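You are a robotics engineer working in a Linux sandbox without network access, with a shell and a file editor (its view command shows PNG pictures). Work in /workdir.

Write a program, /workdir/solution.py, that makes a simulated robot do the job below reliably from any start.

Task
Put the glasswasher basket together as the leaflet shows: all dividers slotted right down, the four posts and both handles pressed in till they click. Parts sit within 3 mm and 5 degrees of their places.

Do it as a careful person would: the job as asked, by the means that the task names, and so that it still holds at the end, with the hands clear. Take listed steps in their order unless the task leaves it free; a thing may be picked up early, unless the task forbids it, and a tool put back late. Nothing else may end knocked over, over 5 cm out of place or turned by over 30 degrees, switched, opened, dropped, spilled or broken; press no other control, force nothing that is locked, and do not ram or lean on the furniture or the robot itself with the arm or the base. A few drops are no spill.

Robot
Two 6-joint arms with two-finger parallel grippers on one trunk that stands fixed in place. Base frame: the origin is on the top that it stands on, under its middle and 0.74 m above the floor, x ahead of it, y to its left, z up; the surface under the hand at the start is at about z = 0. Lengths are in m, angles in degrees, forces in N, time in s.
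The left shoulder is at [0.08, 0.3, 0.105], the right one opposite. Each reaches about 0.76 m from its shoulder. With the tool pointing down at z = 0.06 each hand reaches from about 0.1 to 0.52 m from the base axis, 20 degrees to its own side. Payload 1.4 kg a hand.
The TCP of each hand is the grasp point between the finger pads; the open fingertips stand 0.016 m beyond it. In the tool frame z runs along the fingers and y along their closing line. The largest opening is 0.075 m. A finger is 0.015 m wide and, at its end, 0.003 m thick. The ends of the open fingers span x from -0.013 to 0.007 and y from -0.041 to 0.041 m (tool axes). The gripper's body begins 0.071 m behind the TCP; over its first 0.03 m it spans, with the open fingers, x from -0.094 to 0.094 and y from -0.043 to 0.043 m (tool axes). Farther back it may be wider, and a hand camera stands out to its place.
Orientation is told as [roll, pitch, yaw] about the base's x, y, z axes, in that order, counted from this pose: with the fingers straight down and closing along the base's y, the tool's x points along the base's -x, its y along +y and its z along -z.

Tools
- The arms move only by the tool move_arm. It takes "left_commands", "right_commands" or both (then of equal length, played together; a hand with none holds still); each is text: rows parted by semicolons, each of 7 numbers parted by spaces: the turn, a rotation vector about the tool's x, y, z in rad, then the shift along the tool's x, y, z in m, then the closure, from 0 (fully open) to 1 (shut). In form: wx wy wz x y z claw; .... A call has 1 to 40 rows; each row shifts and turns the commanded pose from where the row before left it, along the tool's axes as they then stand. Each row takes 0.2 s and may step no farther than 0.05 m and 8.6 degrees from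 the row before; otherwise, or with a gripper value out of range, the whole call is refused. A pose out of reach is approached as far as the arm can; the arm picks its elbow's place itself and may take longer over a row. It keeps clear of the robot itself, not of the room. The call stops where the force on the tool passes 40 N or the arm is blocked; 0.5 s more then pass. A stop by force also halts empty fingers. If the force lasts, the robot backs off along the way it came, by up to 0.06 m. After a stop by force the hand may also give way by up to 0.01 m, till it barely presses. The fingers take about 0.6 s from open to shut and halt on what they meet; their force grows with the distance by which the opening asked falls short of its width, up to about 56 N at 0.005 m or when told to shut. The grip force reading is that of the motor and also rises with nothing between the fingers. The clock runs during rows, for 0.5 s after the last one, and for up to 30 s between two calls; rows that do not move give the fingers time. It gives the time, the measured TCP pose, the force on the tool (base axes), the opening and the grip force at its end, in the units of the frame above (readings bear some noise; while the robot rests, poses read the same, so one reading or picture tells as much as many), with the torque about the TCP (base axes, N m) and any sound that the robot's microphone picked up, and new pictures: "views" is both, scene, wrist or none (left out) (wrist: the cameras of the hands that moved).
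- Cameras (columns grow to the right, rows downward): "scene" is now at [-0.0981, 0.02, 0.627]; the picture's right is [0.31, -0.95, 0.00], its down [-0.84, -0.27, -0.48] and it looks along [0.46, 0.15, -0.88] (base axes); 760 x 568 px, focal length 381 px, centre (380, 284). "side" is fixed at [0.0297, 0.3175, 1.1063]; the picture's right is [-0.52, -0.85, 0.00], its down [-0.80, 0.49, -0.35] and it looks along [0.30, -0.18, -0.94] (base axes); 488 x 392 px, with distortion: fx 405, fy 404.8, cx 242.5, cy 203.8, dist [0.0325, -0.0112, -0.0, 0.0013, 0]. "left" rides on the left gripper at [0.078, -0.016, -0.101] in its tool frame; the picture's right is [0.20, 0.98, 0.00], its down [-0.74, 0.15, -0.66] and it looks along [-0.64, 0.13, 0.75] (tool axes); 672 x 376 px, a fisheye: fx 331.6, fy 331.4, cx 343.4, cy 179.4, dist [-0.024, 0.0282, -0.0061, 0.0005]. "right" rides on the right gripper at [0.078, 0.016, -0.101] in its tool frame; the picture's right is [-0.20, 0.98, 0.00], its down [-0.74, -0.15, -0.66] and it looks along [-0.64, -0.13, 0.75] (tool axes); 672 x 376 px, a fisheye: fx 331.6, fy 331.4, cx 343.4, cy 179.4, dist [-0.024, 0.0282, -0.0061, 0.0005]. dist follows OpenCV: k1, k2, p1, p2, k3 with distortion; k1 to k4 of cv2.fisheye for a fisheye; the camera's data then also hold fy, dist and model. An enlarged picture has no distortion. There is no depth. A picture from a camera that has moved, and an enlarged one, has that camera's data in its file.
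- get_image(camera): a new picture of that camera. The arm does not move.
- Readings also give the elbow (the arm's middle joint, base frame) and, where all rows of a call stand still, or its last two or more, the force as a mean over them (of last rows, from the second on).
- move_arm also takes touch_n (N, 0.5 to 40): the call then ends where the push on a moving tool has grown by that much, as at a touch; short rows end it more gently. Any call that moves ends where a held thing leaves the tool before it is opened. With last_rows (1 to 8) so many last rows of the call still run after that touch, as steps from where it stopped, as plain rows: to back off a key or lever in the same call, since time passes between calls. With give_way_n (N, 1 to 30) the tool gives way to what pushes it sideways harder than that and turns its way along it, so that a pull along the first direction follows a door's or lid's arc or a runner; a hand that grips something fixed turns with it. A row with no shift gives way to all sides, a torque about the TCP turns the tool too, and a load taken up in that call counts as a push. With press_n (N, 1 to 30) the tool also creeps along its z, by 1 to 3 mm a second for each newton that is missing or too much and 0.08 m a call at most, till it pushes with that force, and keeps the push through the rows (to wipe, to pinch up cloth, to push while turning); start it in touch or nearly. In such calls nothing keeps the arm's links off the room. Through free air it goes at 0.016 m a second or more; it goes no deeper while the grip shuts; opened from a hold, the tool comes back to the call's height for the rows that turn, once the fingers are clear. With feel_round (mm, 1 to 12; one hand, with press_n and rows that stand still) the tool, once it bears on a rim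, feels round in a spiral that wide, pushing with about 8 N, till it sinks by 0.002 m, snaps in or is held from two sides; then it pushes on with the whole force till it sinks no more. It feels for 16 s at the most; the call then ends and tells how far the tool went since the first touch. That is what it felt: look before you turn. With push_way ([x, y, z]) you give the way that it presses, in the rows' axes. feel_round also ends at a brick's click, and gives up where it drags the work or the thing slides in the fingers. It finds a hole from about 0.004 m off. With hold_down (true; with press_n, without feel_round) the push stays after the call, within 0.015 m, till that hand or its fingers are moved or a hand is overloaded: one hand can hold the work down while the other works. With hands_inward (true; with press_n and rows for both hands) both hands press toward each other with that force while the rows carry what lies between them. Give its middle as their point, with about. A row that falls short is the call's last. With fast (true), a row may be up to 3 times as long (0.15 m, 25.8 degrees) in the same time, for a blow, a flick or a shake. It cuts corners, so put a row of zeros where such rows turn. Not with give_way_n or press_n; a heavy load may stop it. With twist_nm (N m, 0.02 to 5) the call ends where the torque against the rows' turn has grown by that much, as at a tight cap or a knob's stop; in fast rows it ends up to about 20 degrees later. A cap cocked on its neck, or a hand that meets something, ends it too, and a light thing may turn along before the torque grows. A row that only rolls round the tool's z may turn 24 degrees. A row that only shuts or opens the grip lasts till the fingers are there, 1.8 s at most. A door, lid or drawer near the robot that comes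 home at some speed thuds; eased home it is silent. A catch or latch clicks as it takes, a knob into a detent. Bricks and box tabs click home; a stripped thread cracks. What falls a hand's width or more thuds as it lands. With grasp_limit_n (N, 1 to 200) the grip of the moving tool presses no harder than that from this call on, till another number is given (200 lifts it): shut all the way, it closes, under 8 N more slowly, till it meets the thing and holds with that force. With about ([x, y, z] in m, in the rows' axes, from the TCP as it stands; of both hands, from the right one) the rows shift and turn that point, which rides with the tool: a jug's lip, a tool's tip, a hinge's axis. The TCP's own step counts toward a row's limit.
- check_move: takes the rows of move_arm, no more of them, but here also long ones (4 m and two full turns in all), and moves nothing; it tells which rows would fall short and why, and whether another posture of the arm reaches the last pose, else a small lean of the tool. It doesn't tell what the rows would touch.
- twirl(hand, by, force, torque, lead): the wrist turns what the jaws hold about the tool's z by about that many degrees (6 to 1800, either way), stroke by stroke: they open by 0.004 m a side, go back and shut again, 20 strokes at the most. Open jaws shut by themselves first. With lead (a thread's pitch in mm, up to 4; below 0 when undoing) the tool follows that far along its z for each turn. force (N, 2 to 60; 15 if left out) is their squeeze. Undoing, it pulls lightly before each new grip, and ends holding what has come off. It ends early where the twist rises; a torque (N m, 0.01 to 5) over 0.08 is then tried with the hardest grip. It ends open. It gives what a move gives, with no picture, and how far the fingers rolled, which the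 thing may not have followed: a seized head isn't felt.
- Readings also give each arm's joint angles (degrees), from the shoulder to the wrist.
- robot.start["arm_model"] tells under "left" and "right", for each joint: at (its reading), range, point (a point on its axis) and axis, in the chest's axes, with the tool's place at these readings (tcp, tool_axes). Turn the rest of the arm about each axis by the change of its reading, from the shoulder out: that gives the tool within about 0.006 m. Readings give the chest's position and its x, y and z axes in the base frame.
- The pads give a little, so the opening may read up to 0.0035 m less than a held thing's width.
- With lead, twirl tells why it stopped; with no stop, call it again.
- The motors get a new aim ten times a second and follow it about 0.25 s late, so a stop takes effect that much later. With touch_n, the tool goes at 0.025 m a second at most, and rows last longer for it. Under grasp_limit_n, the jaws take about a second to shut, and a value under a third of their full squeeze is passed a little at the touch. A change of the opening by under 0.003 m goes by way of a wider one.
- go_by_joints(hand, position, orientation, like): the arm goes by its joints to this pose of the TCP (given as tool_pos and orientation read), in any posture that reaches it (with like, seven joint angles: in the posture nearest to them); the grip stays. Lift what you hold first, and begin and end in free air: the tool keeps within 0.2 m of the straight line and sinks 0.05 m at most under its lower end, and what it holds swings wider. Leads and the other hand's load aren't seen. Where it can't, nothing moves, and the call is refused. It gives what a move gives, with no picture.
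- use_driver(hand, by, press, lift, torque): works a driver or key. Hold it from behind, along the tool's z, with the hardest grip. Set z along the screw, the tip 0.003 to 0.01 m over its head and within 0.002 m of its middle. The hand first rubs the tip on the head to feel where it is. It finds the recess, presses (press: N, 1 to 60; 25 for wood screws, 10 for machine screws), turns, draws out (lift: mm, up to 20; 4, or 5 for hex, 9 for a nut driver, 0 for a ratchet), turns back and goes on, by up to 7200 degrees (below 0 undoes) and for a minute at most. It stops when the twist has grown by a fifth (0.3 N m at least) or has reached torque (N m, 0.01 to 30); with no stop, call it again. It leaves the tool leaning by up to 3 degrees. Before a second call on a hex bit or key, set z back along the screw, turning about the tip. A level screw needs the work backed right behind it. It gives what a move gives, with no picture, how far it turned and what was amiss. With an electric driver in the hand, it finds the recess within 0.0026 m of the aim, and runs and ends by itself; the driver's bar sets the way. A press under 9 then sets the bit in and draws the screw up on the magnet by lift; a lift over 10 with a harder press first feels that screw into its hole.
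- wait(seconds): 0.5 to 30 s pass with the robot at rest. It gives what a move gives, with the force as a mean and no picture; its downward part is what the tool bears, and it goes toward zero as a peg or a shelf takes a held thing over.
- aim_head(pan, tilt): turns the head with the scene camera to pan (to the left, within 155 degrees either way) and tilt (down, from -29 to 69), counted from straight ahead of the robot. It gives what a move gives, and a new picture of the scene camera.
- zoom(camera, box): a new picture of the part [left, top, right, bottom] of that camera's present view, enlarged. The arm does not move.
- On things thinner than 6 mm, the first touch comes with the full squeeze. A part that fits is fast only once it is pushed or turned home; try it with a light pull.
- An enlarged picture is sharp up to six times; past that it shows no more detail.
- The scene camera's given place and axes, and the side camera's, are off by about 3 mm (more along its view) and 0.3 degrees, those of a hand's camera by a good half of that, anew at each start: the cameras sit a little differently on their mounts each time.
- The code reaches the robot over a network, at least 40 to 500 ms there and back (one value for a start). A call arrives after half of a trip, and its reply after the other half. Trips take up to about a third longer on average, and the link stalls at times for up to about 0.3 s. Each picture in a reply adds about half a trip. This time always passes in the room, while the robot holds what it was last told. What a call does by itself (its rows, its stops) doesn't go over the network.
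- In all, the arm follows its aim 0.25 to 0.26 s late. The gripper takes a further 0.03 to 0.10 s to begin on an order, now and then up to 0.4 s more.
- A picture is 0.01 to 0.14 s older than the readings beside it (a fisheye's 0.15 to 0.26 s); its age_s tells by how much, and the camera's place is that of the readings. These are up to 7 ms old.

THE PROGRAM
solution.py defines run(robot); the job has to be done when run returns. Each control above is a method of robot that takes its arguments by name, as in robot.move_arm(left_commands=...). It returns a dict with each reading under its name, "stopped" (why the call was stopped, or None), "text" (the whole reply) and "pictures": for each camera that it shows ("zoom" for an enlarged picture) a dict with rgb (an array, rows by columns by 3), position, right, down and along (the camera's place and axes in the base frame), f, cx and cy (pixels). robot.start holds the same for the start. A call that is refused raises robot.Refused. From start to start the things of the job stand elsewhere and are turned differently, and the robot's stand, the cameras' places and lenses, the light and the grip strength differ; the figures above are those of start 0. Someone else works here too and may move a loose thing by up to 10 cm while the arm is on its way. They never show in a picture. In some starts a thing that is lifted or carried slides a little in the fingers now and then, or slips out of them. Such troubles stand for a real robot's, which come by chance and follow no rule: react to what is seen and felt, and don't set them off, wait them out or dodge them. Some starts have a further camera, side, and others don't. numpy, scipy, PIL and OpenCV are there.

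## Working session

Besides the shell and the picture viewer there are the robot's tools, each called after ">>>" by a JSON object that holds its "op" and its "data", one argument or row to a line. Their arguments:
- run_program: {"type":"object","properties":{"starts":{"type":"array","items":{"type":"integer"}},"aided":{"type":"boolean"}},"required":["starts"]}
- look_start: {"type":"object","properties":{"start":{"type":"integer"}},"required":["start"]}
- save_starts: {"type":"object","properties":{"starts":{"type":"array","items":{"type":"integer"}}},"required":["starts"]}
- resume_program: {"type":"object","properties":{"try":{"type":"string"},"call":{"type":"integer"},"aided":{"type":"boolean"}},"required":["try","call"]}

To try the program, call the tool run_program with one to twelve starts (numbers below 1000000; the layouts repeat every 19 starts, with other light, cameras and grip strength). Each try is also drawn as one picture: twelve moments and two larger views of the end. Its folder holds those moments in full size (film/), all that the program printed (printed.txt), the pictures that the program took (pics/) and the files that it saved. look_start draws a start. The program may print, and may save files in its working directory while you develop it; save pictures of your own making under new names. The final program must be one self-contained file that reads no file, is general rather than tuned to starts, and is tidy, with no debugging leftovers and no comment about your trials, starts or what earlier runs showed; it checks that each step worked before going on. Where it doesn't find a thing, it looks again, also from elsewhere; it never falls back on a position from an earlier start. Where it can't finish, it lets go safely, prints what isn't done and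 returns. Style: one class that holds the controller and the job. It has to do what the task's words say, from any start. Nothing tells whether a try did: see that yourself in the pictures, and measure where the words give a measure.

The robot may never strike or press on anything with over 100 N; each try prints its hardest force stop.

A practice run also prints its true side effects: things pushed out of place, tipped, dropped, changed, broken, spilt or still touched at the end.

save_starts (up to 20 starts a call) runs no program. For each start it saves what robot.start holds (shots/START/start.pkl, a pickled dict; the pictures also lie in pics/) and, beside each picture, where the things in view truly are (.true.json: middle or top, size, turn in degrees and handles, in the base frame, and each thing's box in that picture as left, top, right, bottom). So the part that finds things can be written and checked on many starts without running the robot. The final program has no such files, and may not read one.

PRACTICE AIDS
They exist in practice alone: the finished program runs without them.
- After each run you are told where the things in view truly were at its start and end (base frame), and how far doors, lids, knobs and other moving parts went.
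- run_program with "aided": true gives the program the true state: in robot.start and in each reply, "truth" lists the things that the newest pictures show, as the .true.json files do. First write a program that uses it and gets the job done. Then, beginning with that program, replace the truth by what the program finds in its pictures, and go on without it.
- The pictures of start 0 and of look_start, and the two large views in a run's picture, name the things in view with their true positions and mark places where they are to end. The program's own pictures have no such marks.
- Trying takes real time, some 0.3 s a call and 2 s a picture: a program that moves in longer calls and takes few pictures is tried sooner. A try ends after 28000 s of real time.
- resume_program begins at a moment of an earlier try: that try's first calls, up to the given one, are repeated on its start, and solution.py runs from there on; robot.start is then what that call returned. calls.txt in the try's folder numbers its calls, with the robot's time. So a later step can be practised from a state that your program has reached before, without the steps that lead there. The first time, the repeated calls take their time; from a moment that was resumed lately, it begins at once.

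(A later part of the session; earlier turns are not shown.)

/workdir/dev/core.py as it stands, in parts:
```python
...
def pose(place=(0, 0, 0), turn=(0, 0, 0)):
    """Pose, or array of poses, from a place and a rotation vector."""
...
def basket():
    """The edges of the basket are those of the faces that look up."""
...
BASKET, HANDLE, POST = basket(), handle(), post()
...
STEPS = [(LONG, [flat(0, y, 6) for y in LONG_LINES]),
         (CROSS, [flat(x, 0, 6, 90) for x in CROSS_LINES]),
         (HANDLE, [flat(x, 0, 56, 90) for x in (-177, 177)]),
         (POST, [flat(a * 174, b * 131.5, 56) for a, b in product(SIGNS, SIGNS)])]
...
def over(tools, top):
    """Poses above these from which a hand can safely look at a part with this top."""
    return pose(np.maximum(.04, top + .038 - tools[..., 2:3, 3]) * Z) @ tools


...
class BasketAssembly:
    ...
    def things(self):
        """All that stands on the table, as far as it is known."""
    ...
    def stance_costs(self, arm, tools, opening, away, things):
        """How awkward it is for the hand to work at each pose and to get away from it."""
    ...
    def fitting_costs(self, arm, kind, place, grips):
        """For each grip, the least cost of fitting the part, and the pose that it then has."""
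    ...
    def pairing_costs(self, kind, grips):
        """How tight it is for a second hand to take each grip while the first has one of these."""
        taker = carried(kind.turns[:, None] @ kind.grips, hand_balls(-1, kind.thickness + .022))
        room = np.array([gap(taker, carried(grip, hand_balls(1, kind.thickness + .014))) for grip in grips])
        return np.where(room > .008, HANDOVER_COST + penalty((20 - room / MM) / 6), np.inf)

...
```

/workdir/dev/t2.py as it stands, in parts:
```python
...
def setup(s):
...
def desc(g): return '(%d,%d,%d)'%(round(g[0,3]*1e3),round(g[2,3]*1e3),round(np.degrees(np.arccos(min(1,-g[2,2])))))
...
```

```bash
cd /workdir && cat src/e_job.py
```

```text
# ---------------------------------------------------------------- the job

FULL_OPENING = .075
HANDOVER_COST = 8


def raised(T, height):
    return pose(height * Z) @ T


def over(tools, top):
    """Poses above these from which a hand can safely look at a part with this top."""
    return pose(np.maximum(.04, top + .038 - tools[..., 2:3, 3]) * Z) @ tools


def on_table(T):
    return pose(T[:3, 3] * (1, 1, 0), turn_of(T) * Z)


def penalty(shortfall):
    return np.maximum(shortfall, 0) ** 2


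class BasketAssembly:
    """The controller and the job.  A step that fails raises RuntimeError."""

    def __init__(self, robot):
        self.robot, self.state = robot, robot.start
        self.pictures = dict(robot.start['pictures'])
        self.gains = {name: white_balance(picture['rgb']) for name, picture in self.pictures.items()}
        self.arms = [arm_geometry(robot.start, side) for side in ('left', 'right')]
        for arm in self.arms:
            arm.command = self.reading(arm)
            arm.mount = inv(arm.command) @ camera_pose(self.pictures[arm.side])
            arm.opening, arm.load, arm.in_step = FULL_OPENING, None, False
            arm.twist, arm.offset, arm.offsets = np.zeros(3), np.zeros(3), []
        self.levelling = pose()
        self.basket = None
        self.seated, self.loose = [], []
        self.snapped = False
        self.pans = [Record(pose=None, racks=racks, parts=list(stock)) for racks, stock in zip(RACKS, STOCKS)]
        self.fixtures = [(Record(boxes=np.array([(-.04, 0, .35, .07, .03, .35)])), pose())]
        self.pairings = {}

    # ------------------------------------------------------------ readings

    def reading(self, arm):
        angles = Rotation.from_euler('xyz', self.state[arm.side + '_orientation'], degrees=True)
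        return pose(self.state[arm.side + '_tool_pos'], angles.as_rotvec()) @ HAND_DOWN

    def joints(self, arm):
        return np.radians(self.state[arm.side + '_joint angles'])[JOINTS]

    def tool(self, arm):
        return corrected(arm, self.reading(arm))

    def other(self, arm):
        return self.arms[arm is self.arms[0]]

    def eye(self):
        return apply(self.levelling, self.pictures['scene']['position'])

    def body(self, arm):
        hand = hand_balls(arm.sign, self.state[arm.side + '_gripper_width'])
        return np.vstack([link_balls(arm, self.joints(arm)), carried(self.tool(arm), hand)])

    def assembly(self):
        return [(BASKET, pose())] + self.seated

    def things(self):
        """All that stands on the table, as far as it is known."""
        things = list(self.fixtures)
        if self.basket is not None:
            things += placed(self.basket, self.assembly())
        for pan in self.pans:
            if pan.pose is not None:
                things += placed(pan.pose, [(PAN, pose())] + pan.racks + pan.parts)
        return things + self.loose

    def loads(self):
        return [(arm.load.kind, self.tool(arm) @ inv(arm.load.grip)) for arm in self.arms if arm.load]

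    # ------------------------------------------------------------ moving

    def play(self, arm, commands, rest=2):
        """Sends the hand through these poses, as read."""
        commands = list(commands)
        commands += (commands[-1:] or [arm.command]) * rest
        closure = np.clip(1 - arm.opening / FULL_OPENING, 0, 1)
        while commands:
            rows = []
            for command in commands[:40]:
                step = inv(arm.command) @ command
                rows.append(' '.join(f'{value:.6f}' for value in (*turn_of(step), *step[:3, 3], closure)))
                arm.command = command
            commands = commands[40:]
            self.state = self.robot.move_arm(**{arm.side + '_commands': '; '.join(rows)})
            self.snapped |= 'snap' in self.state['text']
            if self.state['stopped']:
                arm.command, arm.in_step = self.reading(arm), False
                raise RuntimeError(self.state['stopped'])
            if arm.load and not self.holds(arm, arm.load.kind):
                raise RuntimeError('the ' + arm.load.kind.name + ' has slipped out')

    def holds(self, arm, kind):
        return max(kind.thickness - .0045, .001) < self.state[arm.side + '_gripper_width'] < kind.thickness + .003

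    def get_in_step(self, arm):
        """Rows count from the robot's commanded pose; this makes that pose known."""
        here = {'position': 'tool_pos', 'orientation': 'orientation', 'like': 'joint angles'}
        arm.command = self.reading(arm)
        self.state = self.robot.go_by_joints(hand=arm.side, **{
            name: list(self.state[arm.side + '_' + key]) for name, key in here.items()})
        arm.in_step = True

    def glide(self, arm, *commands, step=.012, **options):
        way = []
        for start, end in zip((arm.command,) + commands, commands):
            way += between(start, end, step)
        return self.play(arm, way, **options)

    def set_opening(self, arm, opening):
        arm.opening = opening
        self.play(arm, [], rest=4)

    def settle(self, arm, tool):
        """Brings the hand to a nearby true pose, making up for the joints' friction."""
        target = corrected(arm, tool, -1)
        for share in (1, .9, .7, .7):
            miss = inv(self.reading(arm)) @ target
            if np.linalg.norm(miss[:3, 3]) < 1.5 * MM and np.linalg.norm(turn_of(miss)) < .8 * DEG:
                return
            self.glide(arm, arm.command @ pose(share * miss[:3, 3], share * turn_of(miss)))
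            if self.lag(arm) > .02:
                raise RuntimeError('the ' + arm.side + ' hand is held up')

    def lag(self, arm):
        return np.linalg.norm(arm.command[:3, 3] - self.reading(arm)[:3, 3])

    def route(self, arm, start, end):
        """Joint angles along a short way that keeps the hand and its load clear."""
        things, neighbour = self.things(), self.body(self.other(arm))
        own = hand_balls(arm.sign, max(arm.opening, self.state[arm.side + '_gripper_width']))
        load = carried(inv(arm.load.grip), arm.load.kind.balls) if arm.load else own[:1]
        own = np.vstack([own, load])

        def dense(corners, count):
            share = np.linspace(0, 1, count, endpoint=False)[:, None]
            return np.vstack([a + share * (b - a) for a, b in zip(corners, corners[1:])] + [end])

        def judge(vias):
            q = dense([start, *vias, end], 9)
            tools, links = corrected(arm, tool_at(arm, q)), link_balls(arm, q)
            balls = np.concatenate([carried(tools, own), links[:, 7:]], 1)
            room = np.minimum(clearance(balls, things), gap(balls, neighbour) - .01)
            room = np.minimum(room, [gap(b, base[:7]) for b, base in zip(carried(tools, load), links)])
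            steps = np.linalg.norm(np.diff(balls[:, ::6, :3], axis=0), axis=2).max(1)
            gone = np.r_[0, steps.cumsum()]
            wanted = np.minimum(.03, np.minimum(room[0] + .25 * gone, room[-1] + .25 * (gone[-1] - gone)))
            risk = penalty((wanted - room) / .005).max() + penalty(1 - slack(arm, q[1:-1])).max()
            return gone[-1] + risk, risk, vias

        def drawn_back(q, height):
            for _ in range(3):
                slopes = jacobian(arm, q) * np.array([1, 1, 1, .2, .2, .2])[:, None]
                slopes[:, 3] *= q[3] < arm.limits[3, 1] - 8 * DEG
                q = q + slopes.T @ np.linalg.solve(slopes @ slopes.T + 1e-4 * np.eye(6), np.r_[Z, 0 * Z]) * height / 3
            return q

        best = judge([start + (end - start) / 3, end + (start - end) / 3])
        for a, b in product((.03, .07, .12), repeat=2):
            if best[1] > .1:
                best = min(best, judge([drawn_back(start, a), drawn_back(end, b)]), key=lambda way: way[0])
        random = np.random.default_rng(0)
        for attempt in range(250):
            if best[1] < .1 + attempt / 200:
                break
            change = random.normal(size=(2, 6)) * random.choice([3, 8, 20]) * DEG * (random.random((2, 6)) < .5)
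            best = min(best, judge(best[2] + change), key=lambda way: way[0])
        if best[1] > 25:
            raise RuntimeError('no clear way for the ' + arm.side + ' arm')
        return dense([start, *best[2], end], 40)

    def travel(self, arm, tool):
        """Takes the hand through free air to a true pose."""
        if not arm.in_step:
            self.get_in_step(arm)
        if arm.offsets:
            arm.offset = min(arm.offsets, key=lambda known: np.linalg.norm(known[0] - tool[:3, 3]))[1]
        target = corrected(arm, tool, -1)
        end = joints_for(arm, target)
        if slack(arm, end) < -5:
            raise RuntimeError('out of the ' + arm.side + " arm's reach")
        way = tool_at(arm, self.route(arm, self.joints(arm), end))
        steps = inv(way[:-1]) @ way[1:]
        length = np.r_[0, np.maximum(np.linalg.norm(steps[:, :3, 3], axis=1) / .03,
                                     np.linalg.norm(turn_of(steps), axis=1) / (6 * DEG)).cumsum()]
        rows = np.arange(int(length[-1]) + 4)
        pace = np.minimum(1, (np.minimum(rows, rows[::-1]) + 1) / 4).cumsum()
        marks = np.searchsorted(length, pace[:-1] / pace[-1] * length[-1])
        self.glide(arm, *way[marks], target, step=.045)

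    def park(self, arm):
        """Takes the arm out of the head camera's sight of the work."""
        place = arm.points[0] * (1, 1, 0) + (.24, .02 * arm.sign, .38)
        if np.linalg.norm(self.tool(arm)[:3, 3] - place) > .03:
            self.travel(arm, pose(place, -80 * DEG * Y) @ HAND_DOWN)

    # ------------------------------------------------------------ looking

    def aim_head(self, pan, tilt):
        self.state = self.robot.aim_head(pan=float(pan), tilt=float(tilt))
        self.pictures['scene'] = self.state['pictures']['scene']
        return self.view('scene', self.pictures['scene'], self.levelling)

    def view(self, camera, picture, correction):
        image = cv2.GaussianBlur(picture['rgb'].astype(np.float32) * self.gains[camera], (0, 0), .8)
        return Record(image=image, pose=correction @ camera_pose(picture), focal=picture['f'],
                      centre=np.array([picture['cx'], picture['cy']]), things=[],
                      balls=np.vstack([self.body(arm) for arm in self.arms]))

    def scene_view(self, points=None):
        """The head camera's picture, enlarged round these points."""
        whole = self.view('scene', self.pictures['scene'], self.levelling)
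        size = np.array(whole.image.shape[1::-1])
        pixels = np.array([0 * size, size]) if points is None else project(whole, points)[0]
        half = size / 2 * np.clip(((np.ptp(pixels, axis=0) + 24) / size).max(), 1 / 6, 1)
        middle = np.clip((pixels.min(0) + pixels.max(0)) / 2, half, size - half)
        box = [int(value) for value in (*(middle - half), *(middle + half))]
        return self.view('scene', self.robot.zoom(camera='scene', box=box)['pictures']['zoom'], self.levelling)

    def wrist_view(self, arm):
        height, width = self.pictures[arm.side]['rgb'].shape[:2]
        box = [int(.14 * width), 0, int(.86 * width), int(.7 * height)]
        picture = self.robot.zoom(camera=arm.side, box=box)['pictures']['zoom']
        return self.view(arm.side, picture, self.tool(arm) @ inv(self.reading(arm)))

    def learn_hand(self, arm, tool):
        """Notes how far the true pose of the hand is from its reading."""
        reading = self.reading(arm)
        wrist = link_poses(arm, self.joints(arm))[4, :3, :3]
        arm.twist, arm.offset = turn_of(tool @ inv(reading)) @ wrist, (tool - reading)[:3, 3]
        arm.offsets = [known for known in arm.offsets if np.linalg.norm(known[0] - tool[:3, 3]) > .05]
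        arm.offsets.append((tool[:3, 3], arm.offset))

    def locate_hand(self, arm, group, where, things=()):
        """Learns where the hand truly is from its camera's view of a group with a known pose."""
        view, tool = self.wrist_view(arm), self.tool(arm)
        view.things = list(things)
        result = solve([(group, where, view, [-1])], [doubt(tool, 1 if arm.offsets else 3, 5)], tries=30)
        if result.quality < .5:
            raise RuntimeError('the ' + arm.side + " hand's camera does not show what it should")
        self.learn_hand(arm, result.moves[0] @ tool)

    def find_basket(self):
        """Searches the whole table for the basket; the first time, this also levels the camera."""
        view = self.scene_view()
        guesses = search([(BASKET, pose())], view)
        if self.basket is not None:
            guesses = [T for T in guesses if dot(T[:3, 0], self.basket[:3, 0]) > 0]
        for guess in guesses:
            view = self.scene_view(apply(guess, corners_of([(BASKET, pose())])))
            view.things = self.loads()
            result = fit(self.assembly(), view, guess, (.4, .4, 2), 8, tries=12)
            if result.quality > .5:
                return result.pose
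        return None

    def level_camera(self, seen):
        """Corrects the head camera's pose so that the basket stands flat on the table."""
        eye = self.eye()
        upright = pose(turn=np.cross(seen[:3, 2], Z))
        ray = upright[:3, :3] @ (seen[:3, 3] - eye)
        self.basket = upright @ seen
        self.basket[:3, 3] = eye - ray * eye[2] / ray[2]
        self.levelling = self.basket @ inv(seen) @ self.levelling

    def check_basket(self, view):
        """Follows the basket in a scene view; tells whether it was found near its last place."""
        view.things = self.loads() + self.loose
        result = fit(self.assembly(), view, on_table(self.basket), (.15, .15, 1), (4, 4, .5), tries=4)
        if result.quality > .55:
            self.basket = result.pose
        return result.quality > .55

    def find_pan(self, pan):
        """Measures where a pan and the parts in it stand, searching the table if need be."""
        def measure(guess):
            view = self.scene_view(apply(guess, corners_of(group)))
            view.things = basket
            return view, fit(group, view, guess, (.3, .3, 2), (6, 6, 1.5))

        group, basket = pan.racks + pan.parts, placed(self.basket, self.assembly()) + self.loads()
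        view, result = (None, None) if pan.pose is None else measure(pan.pose)
        if result is None or result.quality < .55:
            view = self.scene_view()
            view.things = basket
            for guess in search(group, view):
                view, result = measure(guess)
                if result.quality >= .55:
                    break
            else:
                raise RuntimeError('a pan is not in sight')
        pan.pose = on_table(result.pose)
        for index, (kind, local) in enumerate(pan.parts):
            view.things = basket + placed(result.pose, pan.racks + pan.parts[:index] + pan.parts[index + 1:])
            own = fit([(kind, pose())], view, result.pose @ local, .1, (.2 if kind.pins else 4, .2, .2), tries=2)
            if own.quality > .55:
                pan.parts[index] = kind, inv(result.pose) @ own.pose

    def sight_load(self, arm, turn=3, shift=3):
        """Measures the hand and the part in it against the basket; gives the part's pose."""
        kind, tool = arm.load.kind, self.tool(arm)
        guess, held = tool @ inv(arm.load.grip), [(kind, pose())]
        nearby = self.basket @ pose(np.clip(apply(inv(self.basket), guess[:3, 3]), -.1, .1) * (1, 1, 0) + .07 * Z)
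        scene = self.scene_view(np.vstack([corners_of([(kind, guess)]),
                                           apply(nearby, np.array(rectangle(0, 0, .1, .06)) @ [X, Y])]))
        self.check_basket(scene)
        wrist = self.wrist_view(arm)
        beyond = Record(**{**vars(wrist), 'things': [(kind, guess)]})
        scene.things = wrist.things = placed(self.basket, self.assembly())
        sightings = [(held, guess, scene, (1, 1)), (held, guess, wrist, (0, 1)),
                     (self.assembly(), self.basket, beyond, (-1, 0))]
        for turn, shift in ((turn, shift), (9, 9)):
            result = solve(sightings, [doubt(tool, 1, 4), doubt(tool, (1, turn, 1), (shift, 1.5, shift))], tries=20)
            if result.quality > .6:
                break
        if result.quality < .5:
            raise RuntimeError('the ' + kind.name + ' and the basket are not seen as they should be')
        T, tool = result.pose, result.moves[0] @ tool
        if kind is POST:
            T = pose(T[:3, 3], np.cross(guess[:3, 2], T[:3, 2])) @ pose(turn=turn_of(guess))
        self.learn_hand(arm, tool)
        arm.load.grip = inv(T) @ tool
        return T

    # ------------------------------------------------------------ planning

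    def stance_costs(self, arm, tools, opening, away, things):
        """How awkward it is for the hand to work at each pose and to get away from it."""
        shape, tools = tools.shape[:-2], tools.reshape(-1, 4, 4)
        costs = np.full(len(tools), np.inf)
        stations = np.stack([tools, away(tools)], 1)
        q = joints_for(arm, corrected(arm, stations, -1))
        room = slack(arm, q).min(1)
        able = room > 3
        if able.any():
            balls = np.concatenate([carried(stations[able], hand_balls(arm.sign, opening)),
                                    link_balls(arm, q[able])[..., 7:, :]], 2)
            free = clearance(balls, things).min(1)
            costs[able] = np.where(free > 1.5 * MM, penalty((14 - room[able]) / 6)
                                   + penalty((12 - free / MM) / 5), np.inf)
        return costs.reshape(shape)

    def fitting_costs(self, arm, kind, place, grips):
        """For each grip, the least cost of fitting the part, and the pose that it then has."""
        goals = self.basket @ place @ kind.turns
        tools = goals[:, None] @ grips
        costs = self.stance_costs(arm, tools, kind.thickness + .012,
                                  lambda T: raised(T, kind.entry + .02), self.things() + [(kind, goals[0])])
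        hand, eye = hand_balls(arm.sign, kind.thickness), self.eye()
        for i, j in np.argwhere(np.isfinite(costs)):
            tool = raised(tools[i, j], kind.entry)
            balls = np.vstack([carried(tool, hand), link_balls(arm, joints_for(arm, tool))])
            costs[i, j] += 4 * hidden(apply(raised(goals[i], kind.entry), kind.spots), eye, balls=balls).mean()
        tilt = np.arccos(np.clip(-grips[:, 2, 2], -1, 1)) / DEG
        costs += (grips[:, 0, 3] / .04) ** 2 + ((tilt - 20) / 25) ** 2
        return costs.min(0), goals[costs.argmin(0)]

    def pairing_costs(self, kind, grips):
        """How tight it is for a second hand to take each grip while the first has one of these."""
        taker = carried(kind.turns[:, None] @ kind.grips, hand_balls(-1, kind.thickness + .022))
        room = np.array([gap(taker, carried(grip, hand_balls(1, kind.thickness + .014))) for grip in grips])
        return np.where(room > .008, HANDOVER_COST + penalty((20 - room / MM) / 6), np.inf)

    def onward_costs(self, kind, place):
        """For each arm and grip, the least cost of getting the part into its place from there."""
        if kind.name not in self.pairings:
            self.pairings[kind.name] = self.pairing_costs(kind, kind.grips).min(1)
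        costs = np.array([self.fitting_costs(arm, kind, place, kind.grips)[0] for arm in self.arms])
        for _ in range(2):
            costs = np.minimum(costs, (self.pairings[kind.name] + costs[::-1, None]).min(2))
        return costs

    def plan_fetch(self, kind, place, candidates):
        """The arm, the part (of these poses) and the grip with which fetching and fitting is easiest."""
        onward, things, plans = self.onward_costs(kind, place), self.things(), []
        for (arm, further), (index, where) in product(zip(self.arms, onward), candidates):
            top = corners_of([(kind, where)])[:, 2].max()
            parts = where @ kind.turns
            costs = further + self.stance_costs(arm, parts[:, None] @ kind.grips, kind.thickness + .016,
                                                lambda T: over(T, top), things)
            costs += (kind.grips[:, 0, 3] / .1) ** 2
            i, j = np.unravel_index(costs.argmin(), costs.shape)
            plans.append(Record(cost=costs[i, j], arm=arm, index=index, pose=parts[i], grip=kind.grips[j], top=top))
        plan = min(plans, key=lambda plan: plan.cost)
        if not np.isfinite(plan.cost):
            raise RuntimeError('no way to bring a ' + kind.name + ' to its place')
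        return plan

    def plan_handover(self, giver, place):
        """The other hand's grip, and the part's pose in the air, for passing it on."""
        kind, taker = giver.load.kind, self.other(giver)
        costs = self.pairing_costs(kind, [giver.load.grip])[0]
        costs += self.onward_costs(kind, place)[int(taker is self.arms[1])]
        things = self.things()
        for index in np.argsort(costs, axis=None)[:40]:
            i, j = np.unravel_index(index, costs.shape)
            if not np.isfinite(costs[i, j]):
                break
            grip = kind.turns[i] @ kind.grips[j]
            down = unit(grip[:3, 2] + giver.load.grip[:3, 2])
            across = unit(np.cross(down, grip[:3, 2]))
            middle = frame((grip + giver.load.grip)[:3, 3] / 2, [np.cross(across, -down), across, -down])
            parts = np.array([flat(x, y, z, yaw) @ pose(turn=lean * DEG * X) for x, y, z, yaw, lean in product(
                (260, 320, 380), (-80, 0, 80), (210, 250), range(0, 360, 30), (-30, -15, 0, 15, 30))]) @ inv(middle)
            meeting = sum(self.stance_costs(arm, parts @ hold, kind.thickness + .022,
                                            lambda T: T @ pose(-.05 * Z), things)
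                          for arm, hold in ((giver, giver.load.grip), (taker, grip)))
            meeting += penalty((.04 - clearance(carried(parts, kind.balls), things)) / .01)
            meeting += np.abs(parts[:, :3, 1] @ Z) + 3 * np.linalg.norm(parts[:, :3, 3] - (.3, 0, .15), axis=1)
            for k in np.argsort(meeting)[:10]:
                if np.isfinite(meeting[k]):
                    first, second = (link_balls(arm, joints_for(arm, parts[k] @ hold))
                                     for arm, hold in ((giver, giver.load.grip), (taker, grip)))
                    if gap(first, second) > .015:
                        return parts[k], grip
        raise RuntimeError('no way to pass the ' + kind.name + ' to the other hand')
```

```bash
cd /workdir && cat src/f_steps.py dev/debug.py dev/t2.py build.sh show.sh dev/refit.py dev/exp1.py
```

```text
    # ------------------------------------------------------------ steps

    def survey(self):
        """Finds the basket and the pans, and where the hands truly are."""
        unknown = (Record(boxes=np.array([(.4, 0, 0, .3, 1, .095)])), pose())
        self.fixtures.append(unknown)
        for arm in self.arms:
            self.park(arm)
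        self.fixtures.pop()
        for pan in (0, 45, -45):
            self.aim_head(pan, 55)
            seen = self.find_basket()
            if seen is not None:
                self.aim_head(.7 * np.arctan2(seen[1, 3], seen[0, 3]) / DEG, 55)
                seen = self.find_basket()
            if seen is not None:
                break
        else:
            raise RuntimeError('the basket is not in sight')
        self.level_camera(seen)
        for pan in self.pans:
            self.find_pan(pan)
        self.fence_off_leaflet()
        for arm in self.arms:
            self.calibrate(arm)
            self.park(arm)

    def fence_off_leaflet(self):
        """The leaflet leans close behind the basket, between the pans."""
        middle = self.basket[:3, 3]
        side = unit(self.pans[0].pose[:3, 3] - self.pans[1].pose[:3, 3])
        ahead = np.cross(side, Z) * np.sign(np.cross(side, Z) @ middle)
        depth = ((corners_of([(BASKET, self.basket)]) - middle) @ ahead).max() + .02
        foot = frame(middle + depth * ahead, [ahead, np.cross(Z, ahead), Z])
        self.fixtures.append((Record(boxes=np.array([(.05, 0, .14, .05, .21, .14)])),
                              foot @ pose(turn=18 * DEG * Y)))

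    def calibrate(self, arm):
        middle = self.basket[:3, 3]
        toward = unit((middle - arm.points[0]) * (1, 1, 0))
        heading = pose(turn=np.arctan2(toward[1], toward[0]) * Z)
        choices = np.array(list(product((.08, .12, .16, .2), (10, 20, 30))))
        tools = np.array([pose(middle - short * toward + .16 * Z) @ heading @ pose(turn=-tilt * DEG * Y) @ HAND_DOWN
                          for short, tilt in choices])
        costs = self.stance_costs(arm, tools, FULL_OPENING, lambda T: raised(T, -.02), self.things())
        for index in np.argsort(costs + choices @ (10, .05))[:3]:
            self.travel(arm, tools[index])
            try:
                self.locate_hand(arm, self.assembly(), self.basket)
                return
            except RuntimeError as trouble:
                print(trouble)
        raise RuntimeError('the ' + arm.side + ' hand cannot be located')

    def close_on(self, arm, kind, where):
        grip = inv(where) @ self.tool(arm)
        self.set_opening(arm, 0)
        if not self.holds(arm, kind):
            raise RuntimeError('the fingers missed the ' + kind.name)
        arm.load = Record(kind=kind, grip=grip)

    def fetch(self, kind, place):
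        """Takes a part that lies loose, or else one from its pan; gives the arm that holds it."""
        if any(each is kind for each, _ in self.loose):
            stock, where, group = self.loose, pose(), self.loose + placed(self.basket, self.assembly())
            things, lift = [], kind.entry + .015
        else:
            pan = next(pan for pan in self.pans if any(each is kind for each, _ in pan.parts))
            self.find_pan(pan)
            stock, where, group = pan.parts, pan.pose, pan.parts + pan.racks
            things, lift = placed(self.basket, self.assembly()), .04
        plan = self.plan_fetch(kind, place, [(i, where @ T) for i, (each, T) in enumerate(stock) if each is kind])
        arm, tool = plan.arm, plan.pose @ plan.grip
        arm.opening = max(kind.thickness + .016, .028)
        self.travel(arm, over(tool, plan.top))
        for station in (raised(over(tool, plan.top), -.018), tool):
            self.locate_hand(arm, group, where, things)
            self.settle(arm, station)
        self.close_on(arm, kind, plan.pose)
        del stock[plan.index]
        self.glide(arm, raised(arm.command, lift), step=.008)
        return arm

    def hand_over(self, giver, place):
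        kind, taker = giver.load.kind, self.other(giver)
        where, grip = self.plan_handover(giver, place)
        self.travel(giver, where @ giver.load.grip)
        where = self.sight_load(giver)
        taker.opening = kind.thickness + .024
        self.travel(taker, where @ grip @ pose(-.05 * Z))
        for short in (.028, 0):
            self.locate_hand(taker, [(kind, pose())], where)
            self.settle(taker, where @ grip @ pose(-short * Z))
        self.close_on(taker, kind, where @ min(kind.turns, key=lambda turn: np.abs(grip[:3, 1] - turn[:3, 1]).sum()))
        giver.load = None
        self.set_opening(giver, kind.thickness + .014)
        self.glide(giver, giver.command @ pose(-.05 * Z))
        self.park(giver)
        return taker

    def come_down(self, arm, command, sway):
        """Reaches a pose from above with every joint turning the same way each time."""
        clear = max(command[2, 3], self.reading(arm)[2, 3]) + .016
        above = raised(command, clear - command[2, 3])
        aside = tool_at(arm, joints_for(arm, above) + sway)
        self.glide(arm, raised(arm.command, clear - arm.command[2, 3]),
                   *([aside] * 2 if np.isfinite(aside).all() else []), above, above,
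                   *between(above, command, .005), step=.008, rest=3)

    def miss(self, arm, local, height=None, share=1):
        """Looks where the held part is.  Gives how far its ends are from their places, and the
        command that takes away a share of the miss and, if wanted, brings it to a height."""
        kind = arm.load.kind
        seen = self.sight_load(arm, .7, 1)
        goal = self.basket @ local
        off = inv(goal) @ seen
        rise = 0 if height is None else height - off[2, 3]
        wanted = goal @ pose(off[:3, 3] * (1 - share, 1 - share, 1) + share * rise * Z, (1 - share) * turn_of(off))
        command = corrected(arm, wanted @ inv(seen) @ corrected(arm, arm.command), -1)
        ends = apply(off, kind.ends) - kind.ends
        self.note('align', ends, turn_of(off) / DEG / 1000)
        return ends, np.linalg.norm(off[:2, 2]), command

    def note(self, *values):
        pass

    def height(self, arm, local):
        return (self.tool(arm) @ inv(arm.load.grip) - self.basket @ local)[2, 3]

    def enter(self, arm, local):
        """Brings the held part close over its place, then tries it lightly till it goes in."""
        kind = arm.load.kind
        q = joints_for(arm, arm.command)
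        rise = q - joints_for(arm, raised(arm.command, -.018))
        sway = np.sign(rise) * np.maximum(np.array([1.2, 2, 2, 2, 2, 2.5]) * DEG - np.abs(rise), 0)
        self.sight_load(arm)
        command = corrected(arm, raised(self.basket @ local, kind.entry + .012) @ arm.load.grip, -1)
        for share in (1, .8, .6, .6, .6):
            self.come_down(arm, command, sway)
            ends, lean, command = self.miss(arm, local, kind.entry + .005, share)
            if np.abs(ends[:, :2]).max() < 2.2 * MM and np.ptp(ends[:, 2]) < 3 * MM and lean < 1.5 * DEG:
                break
        command = raised(command, -.014)
        for _ in range(10):
            self.come_down(arm, command, sway)
            ends, _, command = self.miss(arm, local, share=.8)
            if ends[:, 2].max() < kind.entry - .0035:
                return
        raise RuntimeError('the ' + kind.name + ' does not go in')

    def slot_down(self, arm, local):
        """Lowers a divider in its channels; where its slots meet others, it may need a shove."""
        self.glide(arm, raised(arm.command, .04 - self.height(arm, local)), step=.005)
        command = self.miss(arm, local, share=.8)[2]
        self.glide(arm, command, raised(command, .02 - self.height(arm, local)), step=.003)
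        lengthwise = (self.basket @ local)[:3, 0]
        for shove in (.004, -.004, .007, -.007):
            if self.height(arm, local) > .027:
                self.note('shove', self.height(arm, local))
                self.glide(arm, pose(shove * lengthwise) @ arm.command, arm.command, step=.002)
        if self.height(arm, local) <= .027:
            self.glide(arm, raised(arm.command, -.003 - self.height(arm, local)), step=.004)
        self.note('down', self.height(arm, local))

    def press_home(self, arm, local):
        """Pushes a handle or a post down, harder and harder, till it snaps in."""
        self.snapped = False
        self.glide(arm, raised(arm.command, -self.height(arm, local)), step=.003)
        while not self.snapped:
            if self.state[arm.side + '_force'][2] > 24 or self.lag(arm) > .05:
                raise RuntimeError('the ' + arm.load.kind.name + ' does not snap in')
            self.glide(arm, raised(arm.command, -.004), step=.003, rest=1)

    def release(self, arm):
        kind = arm.load.kind
        self.glide(arm, self.reading(arm))
        arm.load = None
        self.set_opening(arm, kind.thickness + .012)
        self.glide(arm, raised(arm.command, .04))

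    def inspect(self, kind, place):
        """Measures a part that was let go in its place; gives its pose and whether it sits."""
        view = self.scene_view(corners_of([(BASKET, self.basket), (kind, raised(self.basket @ place, .04))]))
        self.check_basket(view)
        view.things = placed(self.basket, [each for each in self.assembly() if each[1] is not place])
        goal = self.basket @ place
        result = fit([(kind, pose())], view, goal, (1, .5, .3), (1, .5, 1.5), tries=2)
        for height, pitch in product((.015, .03, .045) if not kind.pins else (), (-10, -5, 0, 5, 10)):
            other = fit([(kind, pose())], view, goal @ pose(height * Z, pitch * DEG * Y), (1, 3, .3), (2, .5, 6), tries=0)
            if other.quality > result.quality + .05:
                result = other
        ends = apply(inv(goal) @ result.pose, kind.ends) - kind.ends
        self.note('align', 'inspect', kind.name, ends, result.quality)
        return result.pose, result.quality > .5 and np.abs(ends).max() < .004

    def install(self, kind, place):
        arm = next((arm for arm in self.arms if arm.load), None) or self.fetch(kind, place)
        for _ in range(3):
            costs, goals = self.fitting_costs(arm, kind, place, arm.load.grip[None])
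            if costs[0] < HANDOVER_COST + self.onward_costs(kind, place)[int(arm is self.arms[0])].min() + 3:
                break
            arm = self.hand_over(arm, place)
        local = inv(self.basket) @ goals[0]
        self.travel(arm, raised(goals[0], kind.entry + .022) @ arm.load.grip)
        self.enter(arm, local)
        (self.press_home if kind.pins else self.slot_down)(arm, local)
        self.release(arm)
        self.loose.append((kind, self.basket @ place))
        self.park(arm)
        where, sits = self.inspect(*self.loose.pop()[:1], place)
        if not (sits or kind.pins):
            self.loose.append((kind, where))
            raise RuntimeError('the ' + kind.name + ' is not right down')
        self.seated.append((kind, place))

    def recover(self):
        """Gets the hands clear after a step has failed and finds the basket anew."""
        for arm in self.arms:
            if arm.load and not self.holds(arm, arm.load.kind):
                raise RuntimeError('the ' + arm.load.kind.name + ' is lost')
            if not arm.load and arm.opening == 0:
                self.set_opening(arm, .035)
            if self.tool(arm)[2, 3] < .15:
                self.glide(arm, self.reading(arm), raised(self.reading(arm), .05))
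            if not arm.load:
                self.park(arm)
        if not self.check_basket(self.scene_view(corners_of([(BASKET, self.basket)]))):
            seen = self.find_basket()
            if seen is not None:
                self.basket = on_table(seen)

    def run(self):
        self.survey()
        for kind, places in STEPS:
            pan = next(pan for pan in self.pans if any(each is kind for each, _ in pan.parts))
            for place in sorted(places, key=lambda T: -np.linalg.norm((self.basket @ T - pan.pose)[:3, 3])):
                for attempt in range(4):
                    try:
                        self.install(kind, place)
                        break
                    except RuntimeError as trouble:
                        print(trouble)
                        self.note('TROUBLE', trouble)
                        self.recover()
                else:
                    raise RuntimeError('gave up')


def run(robot):
    BasketAssembly(robot).run()


# ================================================================ debug
import time, pickle, traceback, os, sys
np.set_printoptions(precision=2, suppress=True, linewidth=220)
LOG = open('log.txt', 'w', buffering=1)
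def say(*a): print(*a, file=LOG)
def overlay(view, m, T):
    im = cv2.resize(np.uint8(np.clip(view.image[:, :, ::-1], 0, 255)), None, fx=1.5, fy=1.5, interpolation=cv2.INTER_CUBIC)
    for u, f, e in zip(project(view, apply(T, m.points))[0], m.found, m.error):
        if np.abs(u).max() < 5000:
            cv2.circle(im, tuple(int(a) for a in ((u + .5) * 1.5 - .5) * 16), 18, (0, 255, 0) if f and abs(e) < 1 else (0, 255, 255) if f else (255, 0, 255), -1, cv2.LINE_AA, 4)
    return im
_solve, COUNT = solve, [0]
os.makedirs('fits', exist_ok=True)
def solve(sightings, doubts, enough=.7, tries=8):
    t = time.process_time(); r = _solve(sightings, doubts, enough, tries); group = sightings[0][0]
    if tries == 0 or (tries == 2 and doubts[0].sigma[0] < .2 * DEG and r.quality > .55): return r
    COUNT[0] += 1
    say('   fit %d %s q=%.2f %s %s' % (COUNT[0], group[0][0].name[:6], r.quality, r.shares, [int(m.telling.sum()) for m in r.matches]), *[np.round(np.r_[x[:3] / DEG, x[3:] / MM], 1) for x in r.state], 'cpu %.2f' % (time.process_time() - t))
    index = lambda k: next((i for i, x in enumerate(SHAPES) if x is k), None)
    names = lambda g: [(index(k), T) for k, T in g if index(k) is not None]
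    pickle.dump(dict(doubts=[vars(d) for d in doubts], enough=enough, tries=tries, places=r.places, quality=r.quality, state=r.state,
        sightings=[(names(g), T, dict(call=v.call, gain=v.gain, pose=v.pose, focal=v.focal, centre=v.centre, things=names(v.things), balls=np.float32(v.balls)), n) for g, T, v, n in sightings]), open('fits/%03d.pkl' % COUNT[0], 'wb'))
    return r
SHAPES = [BASKET, LONG, CROSS, HANDLE, POST] + [k for r in RACKS for k, _ in r]
class Spy:
    def __init__(s, robot): s.robot = robot; s.start = robot.start; s.Refused = robot.Refused; s.n = 0; s.pics = 0
    def __getattr__(s, name):
        def call(**k):
            r = getattr(s.robot, name)(**k); s.n += 1; s.last = r; return r
        return call
def desc(g): return '(%d,%d,%d)' % (round(g[0, 3] * 1e3), round(g[2, 3] * 1e3), round(np.degrees(np.arccos(min(1, -g[2, 2])))))
class Debug(BasketAssembly):
    def __init__(s, robot): super().__init__(Spy(robot)); s.moves = []
    def note(s, *v): say(' *', *[np.round(a * 1e3, 1).tolist() if isinstance(a, np.ndarray) and v[0] == 'align' else round(float(a), 4) if isinstance(a, float) else a for a in v])
    def view(s, camera, picture, correction):
        v = super().view(camera, picture, correction); v.call = s.robot.n; v.gain = s.gains[camera]; return v
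    def play(s, arm, commands, rest=2, **o):
        commands = list(commands); want = commands[-1] if commands else arm.command
        try: return super().play(arm, commands, rest, **o)
        finally: s.played(arm, commands, want, o)
    def played(s, arm, commands, want, o):
        st = s.state; M = s.reading(arm); h = arm.side
        extra = [l for l in st['text'].split('\n') if not l.startswith(('left', 'right', 'chest', 'head', 'time_s'))]
        say('  #%d %s t=%.0f n=%d p %s lag %s %s F %s w %.4f q %s' % (s.robot.n, h[0], st['time_s'], len(commands), M[:3, 3] * 1e3, (want - M)[:3, 3] * 1e3, turn_of(want @ inv(M)) / DEG, st[h + '_force'], st[h + '_gripper_width'], np.round(s.joints(arm) / DEG)), o or '', extra or '')
        s.moves.append((s.robot.n, h, want, {k: v for k, v in st.items() if k != 'pictures'}))
def traced(name):
    def f(s, *a, **k):
        if name not in ('learn_hand', 'route', 'plan_fetch'): say(name, '#%d' % s.robot.n, *[getattr(x, 'name', getattr(x, 'side', '')) or (x[:3, 3] * 1e3 if isinstance(x, np.ndarray) and x.shape == (4, 4) else '') for x in a])
        t = time.process_time()
        if name in ('install', 'enter', 'hand_over', 'recover'): s.snapshot()
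        r = getattr(BasketAssembly, name)(s, *a, **k)
        if name == 'plan_fetch': say('  plan', r.arm.side, desc(r.grip), 'cost %.1f' % r.cost, r.pose[:3, 3] * 1e3, 'cpu %.1f' % (time.process_time() - t))
        if name == 'plan_handover': say('  plan', r[0][:3, 3], desc(r[1]), 'cpu %.1f' % (time.process_time() - t))
        if name == 'learn_hand': say('  hand', a[0].twist / DEG, a[0].offset * 1e3)
        if name == 'route' and time.process_time() - t > 2: say('  route cpu %.1f' % (time.process_time() - t))
        return r
    return f
for _n in 'survey install fetch plan_fetch plan_handover hand_over enter slot_down press_home get_in_step release inspect park learn_hand route calibrate recover'.split():
    if hasattr(BasketAssembly, _n): setattr(Debug, _n, traced(_n))
KINDS = {k.name: k for k in (BASKET, LONG, CROSS, HANDLE, POST)}
class _P(pickle.Pickler):
    def persistent_id(s, o): return next((str(i) for i, k in enumerate(SHAPES) if k is o), None)
class _U(pickle.Unpickler):
    def persistent_load(s, n): return SHAPES[int(n)]
def snapshot(s):
    d = {k: v for k, v in s.__dict__.items() if k not in ('robot', 'moves', 'state', 'pictures', 'pairings')}
    d['pictures'] = {c: {**p, 'rgb': p['rgb'].shape} for c, p in s.pictures.items()}
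    _P(open('fits/state%04d.pkl' % s.robot.n, 'wb')).dump(d)
def restore(robot, run, call):
    s = Debug.__new__(Debug); s.__dict__.update(_U(open('/workdir/runs/%s/fits/state%04d.pkl' % (run, call), 'rb')).load())
    for p in s.pictures.values(): p['rgb'] = np.zeros(p['rgb'], np.uint8)
    s.robot = Spy(robot); s.robot.n = call; s.moves = []; s.pairings = {}; s.state = s.robot.wait(seconds=.5); return s
Debug.snapshot = snapshot
def guarded(job, f):
    t = time.time()
    try: f()
    except Exception as e: say(traceback.format_exc()); print('ERR', repr(e)[:200])
    say('cpu %.0f real %.0f' % (time.process_time(), time.time() - t)); print('seated', len(job.seated)); pickle.dump(job.moves, open('moves.pkl', 'wb'))
def run(robot):
    job = Debug(robot); guarded(job, job.run)
def shot(name, view): cv2.imwrite(name + '.jpg', np.uint8(np.clip(view.image[:, :, ::-1], 0, 255)), [1, 90])
from core import *
import pickle,time,sys,lay
np.set_printoptions(precision=3,suppress=True,linewidth=200)
def setup(s):
    st=pickle.load(open(f'/workdir/shots/{s}/start.pkl','rb'))
    job=BasketAssembly(Record(start=st)); d={t['name']:t for t in lay.things(s)}
    P=lambda n,a:pose([*d[n]['centre'][:2],0],(d[n]['yaw']+a)*DEG*Z)
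    job.basket=P('glasswasher basket',0); job.pans[0].pose=P('basket handle pan',90); job.pans[1].pose=P('basket post pan',90)
    job.pictures['scene']=dict(position=np.array([-.088,0,.6345]))
    ahead=unit(np.cross(job.pans[0].pose[:3,3]-job.pans[1].pose[:3,3],Z)); side=np.cross(Z,ahead)
    foot=job.basket[:3,3]+ahead*(((corners_of([(BASKET,job.basket)])-job.basket[:3,3])@ahead).max()+.02)
    job.fixtures.append((Record(boxes=np.array([(.05,0,.14,.05,.21,.14)])),frame(foot,[ahead,side,Z])@pose(turn=18*DEG*Y)))
    return job
def desc(g): return '(%d,%d,%d)'%(round(g[0,3]*1e3),round(g[2,3]*1e3),round(np.degrees(np.arccos(min(1,-g[2,2])))))
if __name__=='__main__':
 for s in map(int,sys.argv[1:]):
    job=setup(s); t=time.time(); print('layout',s)
    for kind,places in STEPS:
        pan=[p for p in job.pans if any(k is kind for k,_ in p.parts)][0]; o=[]
        for place in sorted(places,key=lambda T:-np.linalg.norm((job.basket@T-pan.pose)[:3,3])):
            try:
                p=job.plan_fetch(kind,place,[(i,pan.pose@T) for i,(k,T) in enumerate(pan.parts) if k is kind]); txt='%s%s %.1f'%(p.arm.side[0],desc(p.grip),p.cost)
                del pan.parts[p.index]
                c=job.fitting_costs(p.arm,kind,place,p.grip[None])[0][0]; oc=job.onward_costs(kind,place)[int(p.arm is job.arms[1])]
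                j=[np.allclose(g,p.grip) for g in kind.grips].index(True)
                if c>oc[j]+1e-6:
                    p.arm.load=Record(kind=kind,grip=p.grip); T,g=job.plan_handover(p.arm,place); p.arm.load=None; txt+=' H'+desc(g)
            except RuntimeError as e: txt='FAIL '+str(e); p.arm.load=None
            o.append(txt); job.seated.append((kind,place))
        print('  ',kind.name,' | '.join(o))
    print('  time %.1f'%(time.time()-t))
#!/bin/bash
# build.sh [debug|final]: joins the sources into core.py and writes solution.py
cd /workdir; cat src/[a-z]_*.py > dev/core.py
if [ "$1" = final ]; then cp dev/core.py solution.py; elif [ -n "$1" ]; then cat dev/core.py dev/debug.py > solution.py; [ -f "dev/$1.py" ] && [ "$1" != debug ] && cat "dev/$1.py" >> solution.py; fi; true
#!/bin/bash
# show.sh log from-pattern count : compact log
grep -v -E '^(route|park|locate_hand|plan_fetch|fetch)|route cpu' $1 | sed -E 's/ +/ /g; s/\[ /[/g; s/ \]/]/g; s/ cpu [0-9.]+//' | cut -c1-${W:-190}
import sys, pickle, glob, json, os, functools
sys.path.insert(0, '/workdir/dev')
import core
from core import *
np.set_printoptions(precision=2, suppress=True, linewidth=200)
@functools.lru_cache(None)
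def picmap(run):
    calls = [l.split() for l in open('/workdir/runs/%s/calls.txt' % run)]
    pics = sorted((f for f in glob.glob('/workdir/runs/%s/pics/*.png' % run) if not os.path.basename(f).startswith('000')), key=lambda f: int(os.path.basename(f).split('_')[0]))
    ns = [int(c[0]) for c in calls if c[-1] in ('zoom', 'aim_head', 'get_image')]
    return dict(zip(ns[::-1], pics[::-1]))
SHAPES = [BASKET, LONG, CROSS, HANDLE, POST] + [k for r in RACKS for k, _ in r]
def image(run, call, gain): return cv2.GaussianBlur(cv2.imread(picmap(run)[call])[:, :, ::-1].astype(np.float32) * gain, (0, 0), .8)
def load(run, n):
    d = Record(**pickle.load(open('/workdir/runs/%s/fits/%03d.pkl' % (run, n), 'rb'))); G = lambda g: [(SHAPES[i], T) for i, T in g]
    d.doubts = [Record(**x) for x in d.doubts]
    d.sightings = [(G(g), T, Record(**{**v, 'things': G(v['things']), 'image': image(run, v['call'], v['gain'])}), n) for g, T, v, n in d.sightings]
    return d
def overlay(view, m, T, scale=1.5):
    im = cv2.resize(np.uint8(np.clip(view.image[:, :, ::-1], 0, 255)), None, fx=scale, fy=scale, interpolation=cv2.INTER_CUBIC)
    for u, f, e in zip(project(view, apply(T, m.points))[0], m.found, m.error):
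        if np.abs(u).max() < 5000:
            cv2.circle(im, tuple(int(a) for a in ((u + .5) * scale - .5) * 16), 18, (0, 255, 0) if f and abs(e) < 1 else (0, 255, 255) if f else (255, 0, 255), -1, cv2.LINE_AA, 4)
    return im
if __name__ == '__main__':
    rows = []
    for a in sys.argv[1:]:
        if '_' in a: run = a; continue
        d = load(run, int(a)); r = solve(d.sightings, d.doubts, d.enough, d.tries); print(a, r.quality, d.quality, r.shares)
        rows += [overlay(s[2], m, T, 1) for s, m, T in zip(d.sightings, r.matches, r.places)]
    rows = [cv2.copyMakeBorder(cv2.resize(x, None, fx=672 / x.shape[1], fy=672 / x.shape[1]), 0, 700, 0, 2, 0)[:520] for x in rows]
    k = min(3, len(rows)); rows += [0 * rows[0]] * (-len(rows) % k)
    cv2.imwrite('/tmp/m.png', np.vstack([np.hstack(rows[i:i + k]) for i in range(0, len(rows), k)]))
def run(robot):
    job = restore(robot, '010_start3', 276)
    def f():
        s = job; arm = s.arms[0]; local = flat(177, 0, 56, 90)
        s.level_camera(s.find_basket())
        T = inv(s.basket) @ s.loads()[0][1]
        local = min(local @ HANDLE.turns, key=lambda L: np.abs(L - T).max())
        def look(n):
            seen = inv(s.basket @ local) @ s.sight_load(arm, 1, 2)
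            ends = np.array(HANDLE.pins); s.note('align', n, apply(seen, ends) - ends, s.basket[:3, 3])
        for off, force in ((flat(2, 1.5), 4), (flat(-1.5, -2, 0, .8), 4), (flat(0, 2.5), 11)):
            s.align(arm, local @ off); look(100)
            down = (-Z @ s.tool(arm)[:3, :3]).tolist()
            s.play(arm, [], rest=2, press_n=force, push_way=down, feel_round=4); arm.command = s.reading(arm)
            look(101)
            if 'snap' in s.state['text']: break
            s.glide(arm, raised(arm.command, .03), step=.005)
        s.release(arm)
    guarded(job, f)
```

```bash
cd /workdir && export OMP_NUM_THREADS=1 && ./build.sh debug && cd dev && cat > t5.py <<'E'
from t2 import *
job=setup(18)
print(job.basket[:3,3],[p.pose[:3,3] for p in job.pans])
for kind,places in STEPS[:3]:
    for place in places: job.seated.append((kind,place))
for pan in job.pans: pan.parts=[p for p in pan.parts if p[0] is POST]
for place in STEPS[3][1]:
    print((job.basket@place)[:3,3])
    for arm in job.arms:
        c=job.fitting_costs(arm,POST,place,POST.grips)[0]; print(arm.side,np.round(c,1))
job=setup(16)
print(job.basket[:3,3],[p.pose[:3,3] for p in job.pans])
E
python3 t5.py
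```

```text
[0.317 0.108 0.   ] [array([0.387, 0.461, 0.   ]), array([ 0.366, -0.248,  0.   ])]
[0.168 0.267 0.056]
left [2.9 4.4 6.6 inf inf inf 4.2 3.8 5.6 inf inf inf inf 5.  4.3 inf inf inf]
right [inf inf inf 6.1 6.9 9.3 inf inf inf 7.8 6.9 8.  inf inf inf inf 5.5 6.7]
[0.43  0.295 0.056]
left [1.6 1.4 2.9 6.1 7.8 9.3 2.  1.4 1.6 3.4 6.8 7.9 3.2 1.4 1.6 3.4 6.5 7.9]
right [inf inf inf inf inf inf inf inf inf inf inf inf inf inf inf inf inf inf]
[ 0.204 -0.079  0.056]
left [4.6 4.7 5.2 6.1 6.9 9.3 6.2 4.9 5.5 6.1 6.9 8.  inf 4.  4.3 4.7 5.5 6.7]
right [2.8 2.8 4.3 6.1 6.5 6.6 1.7 2.8 2.9 6.1 6.9 7.9 2.5 1.4 2.9 4.7 5.5 6.7]
[ 0.466 -0.051  0.056]
left [inf inf 7.4 6.1 6.9 9.3 inf inf inf 4.9 5.5 6.7 inf inf inf 4.4 5.5 5.3]
right [inf 2.7 4.2 6.  8.2 8.  inf 3.7 4.2 4.7 6.5 6.7 inf inf 2.9 3.4 5.5 6.7]
[0.355 0.132 0.   ] [array([0.652, 0.348, 0.   ]), array([ 0.181, -0.173,  0.   ])]
```

```bash
cd /workdir/dev && export OMP_NUM_THREADS=1 && python3 t2.py 18 16
```

```text
layout 18
   long divider l(15,53,10) 2.4 | l(0,53,20) 2.5
   cross divider l(-65,53,50) 9.8 | r(-18,53,40) 6.4 | r(0,53,30) 3.8 | r(0,53,20) 5.3
   handle l(24,62,40) 4.5 | l(-16,62,20) 3.6
   post r(0,76,50) 7.4 | FAIL no way to bring a post to its place | r(0,76,20) 4.0 | r(0,76,40) 5.0
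  time 4.6
layout 16
   long divider l(15,53,40) 4.5 | l(-15,53,40) 7.8
   cross divider l(0,53,20) 2.5 | l(0,53,20) 2.5 | l(0,53,20) 2.5 | r(0,53,30) 4.5
   handle l(0,62,50) 4.9 | FAIL no way to bring a handle to its place
   post l(0,76,50) 6.0 | l(0,76,50) 7.3 | r(0,76,20) 3.6 | r(0,76,10) 2.7
  time 4.7
```

```bash
cd /workdir/dev && export OMP_NUM_THREADS=1 && cat > t5.py <<'E'
from t2 import *
job=setup(18)
for kind,places in STEPS[:3]:
    for place in places: job.seated.append((kind,place))
for pan in job.pans: pan.parts=[p for p in pan.parts if p[0] is POST]
pan=job.pans[1]; arm=job.arms[1]
print([desc(g) for g in POST.grips])
for k,T in pan.parts:
    where=pan.pose@T; parts=where@POST.turns
    c=job.stance_costs(arm, parts[:, None] @ POST.grips, POST.thickness + .016, lambda T: over(T, .098), job.things())
    print(where[:3,3],np.round(c.min(0),1))
print(np.round(job.pairing_costs(POST,POST.grips).min(1),0))
E
python3 t5.py
```

```text
['(0,46,10)', '(0,46,20)', '(0,46,30)', '(0,46,40)', '(0,46,50)', '(0,46,60)', '(0,61,10)', '(0,61,20)', '(0,61,30)', '(0,61,40)', '(0,61,50)', '(0,61,60)', '(0,76,10)', '(0,76,20)', '(0,76,30)', '(0,76,40)', '(0,76,50)', '(0,76,60)']
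[ 0.502 -0.323  0.006] [inf 5.5 inf 3.5 2.3 2.3 inf 3.8 inf 3.4 2.3 2.3 inf 2.6 2.3 2.3 1.8 1.6]
[ 0.505 -0.278  0.006] [inf inf 5.2 inf inf inf inf inf 3.8 3.9 inf 4.3 inf 3.9 2.7 1.6 2.6 3.9]
[ 0.507 -0.233  0.006] [inf inf 4.3 inf inf inf inf inf 2.9 3.8 inf 4.3 inf 3.9 1.8 1.6 2.6 3.9]
[ 0.509 -0.188  0.006] [inf 4.6 2.3 inf inf 2.6 inf 2.9 1.6 3.8 3.  2.3 inf 2.6 1.6 1.6 1.8 1.6]
[[inf inf inf inf inf inf inf inf inf inf inf inf inf inf inf inf inf inf]
 [inf inf inf inf inf inf inf inf inf inf inf inf inf inf inf inf inf inf]
 [inf inf inf inf inf inf inf inf inf inf inf inf inf inf inf inf inf inf]
 [inf inf inf inf inf inf inf inf inf inf inf inf inf inf inf inf inf inf]
 [inf inf inf inf inf inf inf inf inf inf inf inf inf inf inf inf inf inf]
 [inf inf inf inf inf inf inf inf inf inf inf inf inf inf inf inf inf inf]
 [inf inf inf inf inf inf inf inf inf inf inf inf inf inf inf inf inf inf]
 [inf inf inf inf inf inf inf inf inf inf inf inf inf inf inf inf inf inf]
 [inf inf inf inf inf inf inf inf inf inf inf inf inf inf inf inf inf inf]
 [inf inf inf inf inf inf inf inf inf inf inf inf inf inf inf inf inf inf]
 [inf inf inf inf inf inf inf inf inf inf inf inf inf inf inf inf inf inf]
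 [inf inf inf inf inf inf inf inf inf inf inf inf inf inf inf inf inf inf]
 [inf inf inf inf inf inf inf inf inf inf inf inf inf inf inf inf inf inf]
 [inf inf inf inf inf inf inf inf inf inf inf inf inf inf inf inf inf inf]
 [inf inf inf inf inf inf inf inf inf inf inf inf inf inf inf inf inf inf]
 [inf inf inf inf inf inf inf inf inf inf inf inf inf inf inf inf inf inf]
 [inf inf inf inf inf inf inf inf inf inf inf inf inf inf inf inf inf inf]
 [inf inf inf inf inf inf inf inf inf inf inf inf inf inf inf inf inf inf]]
```

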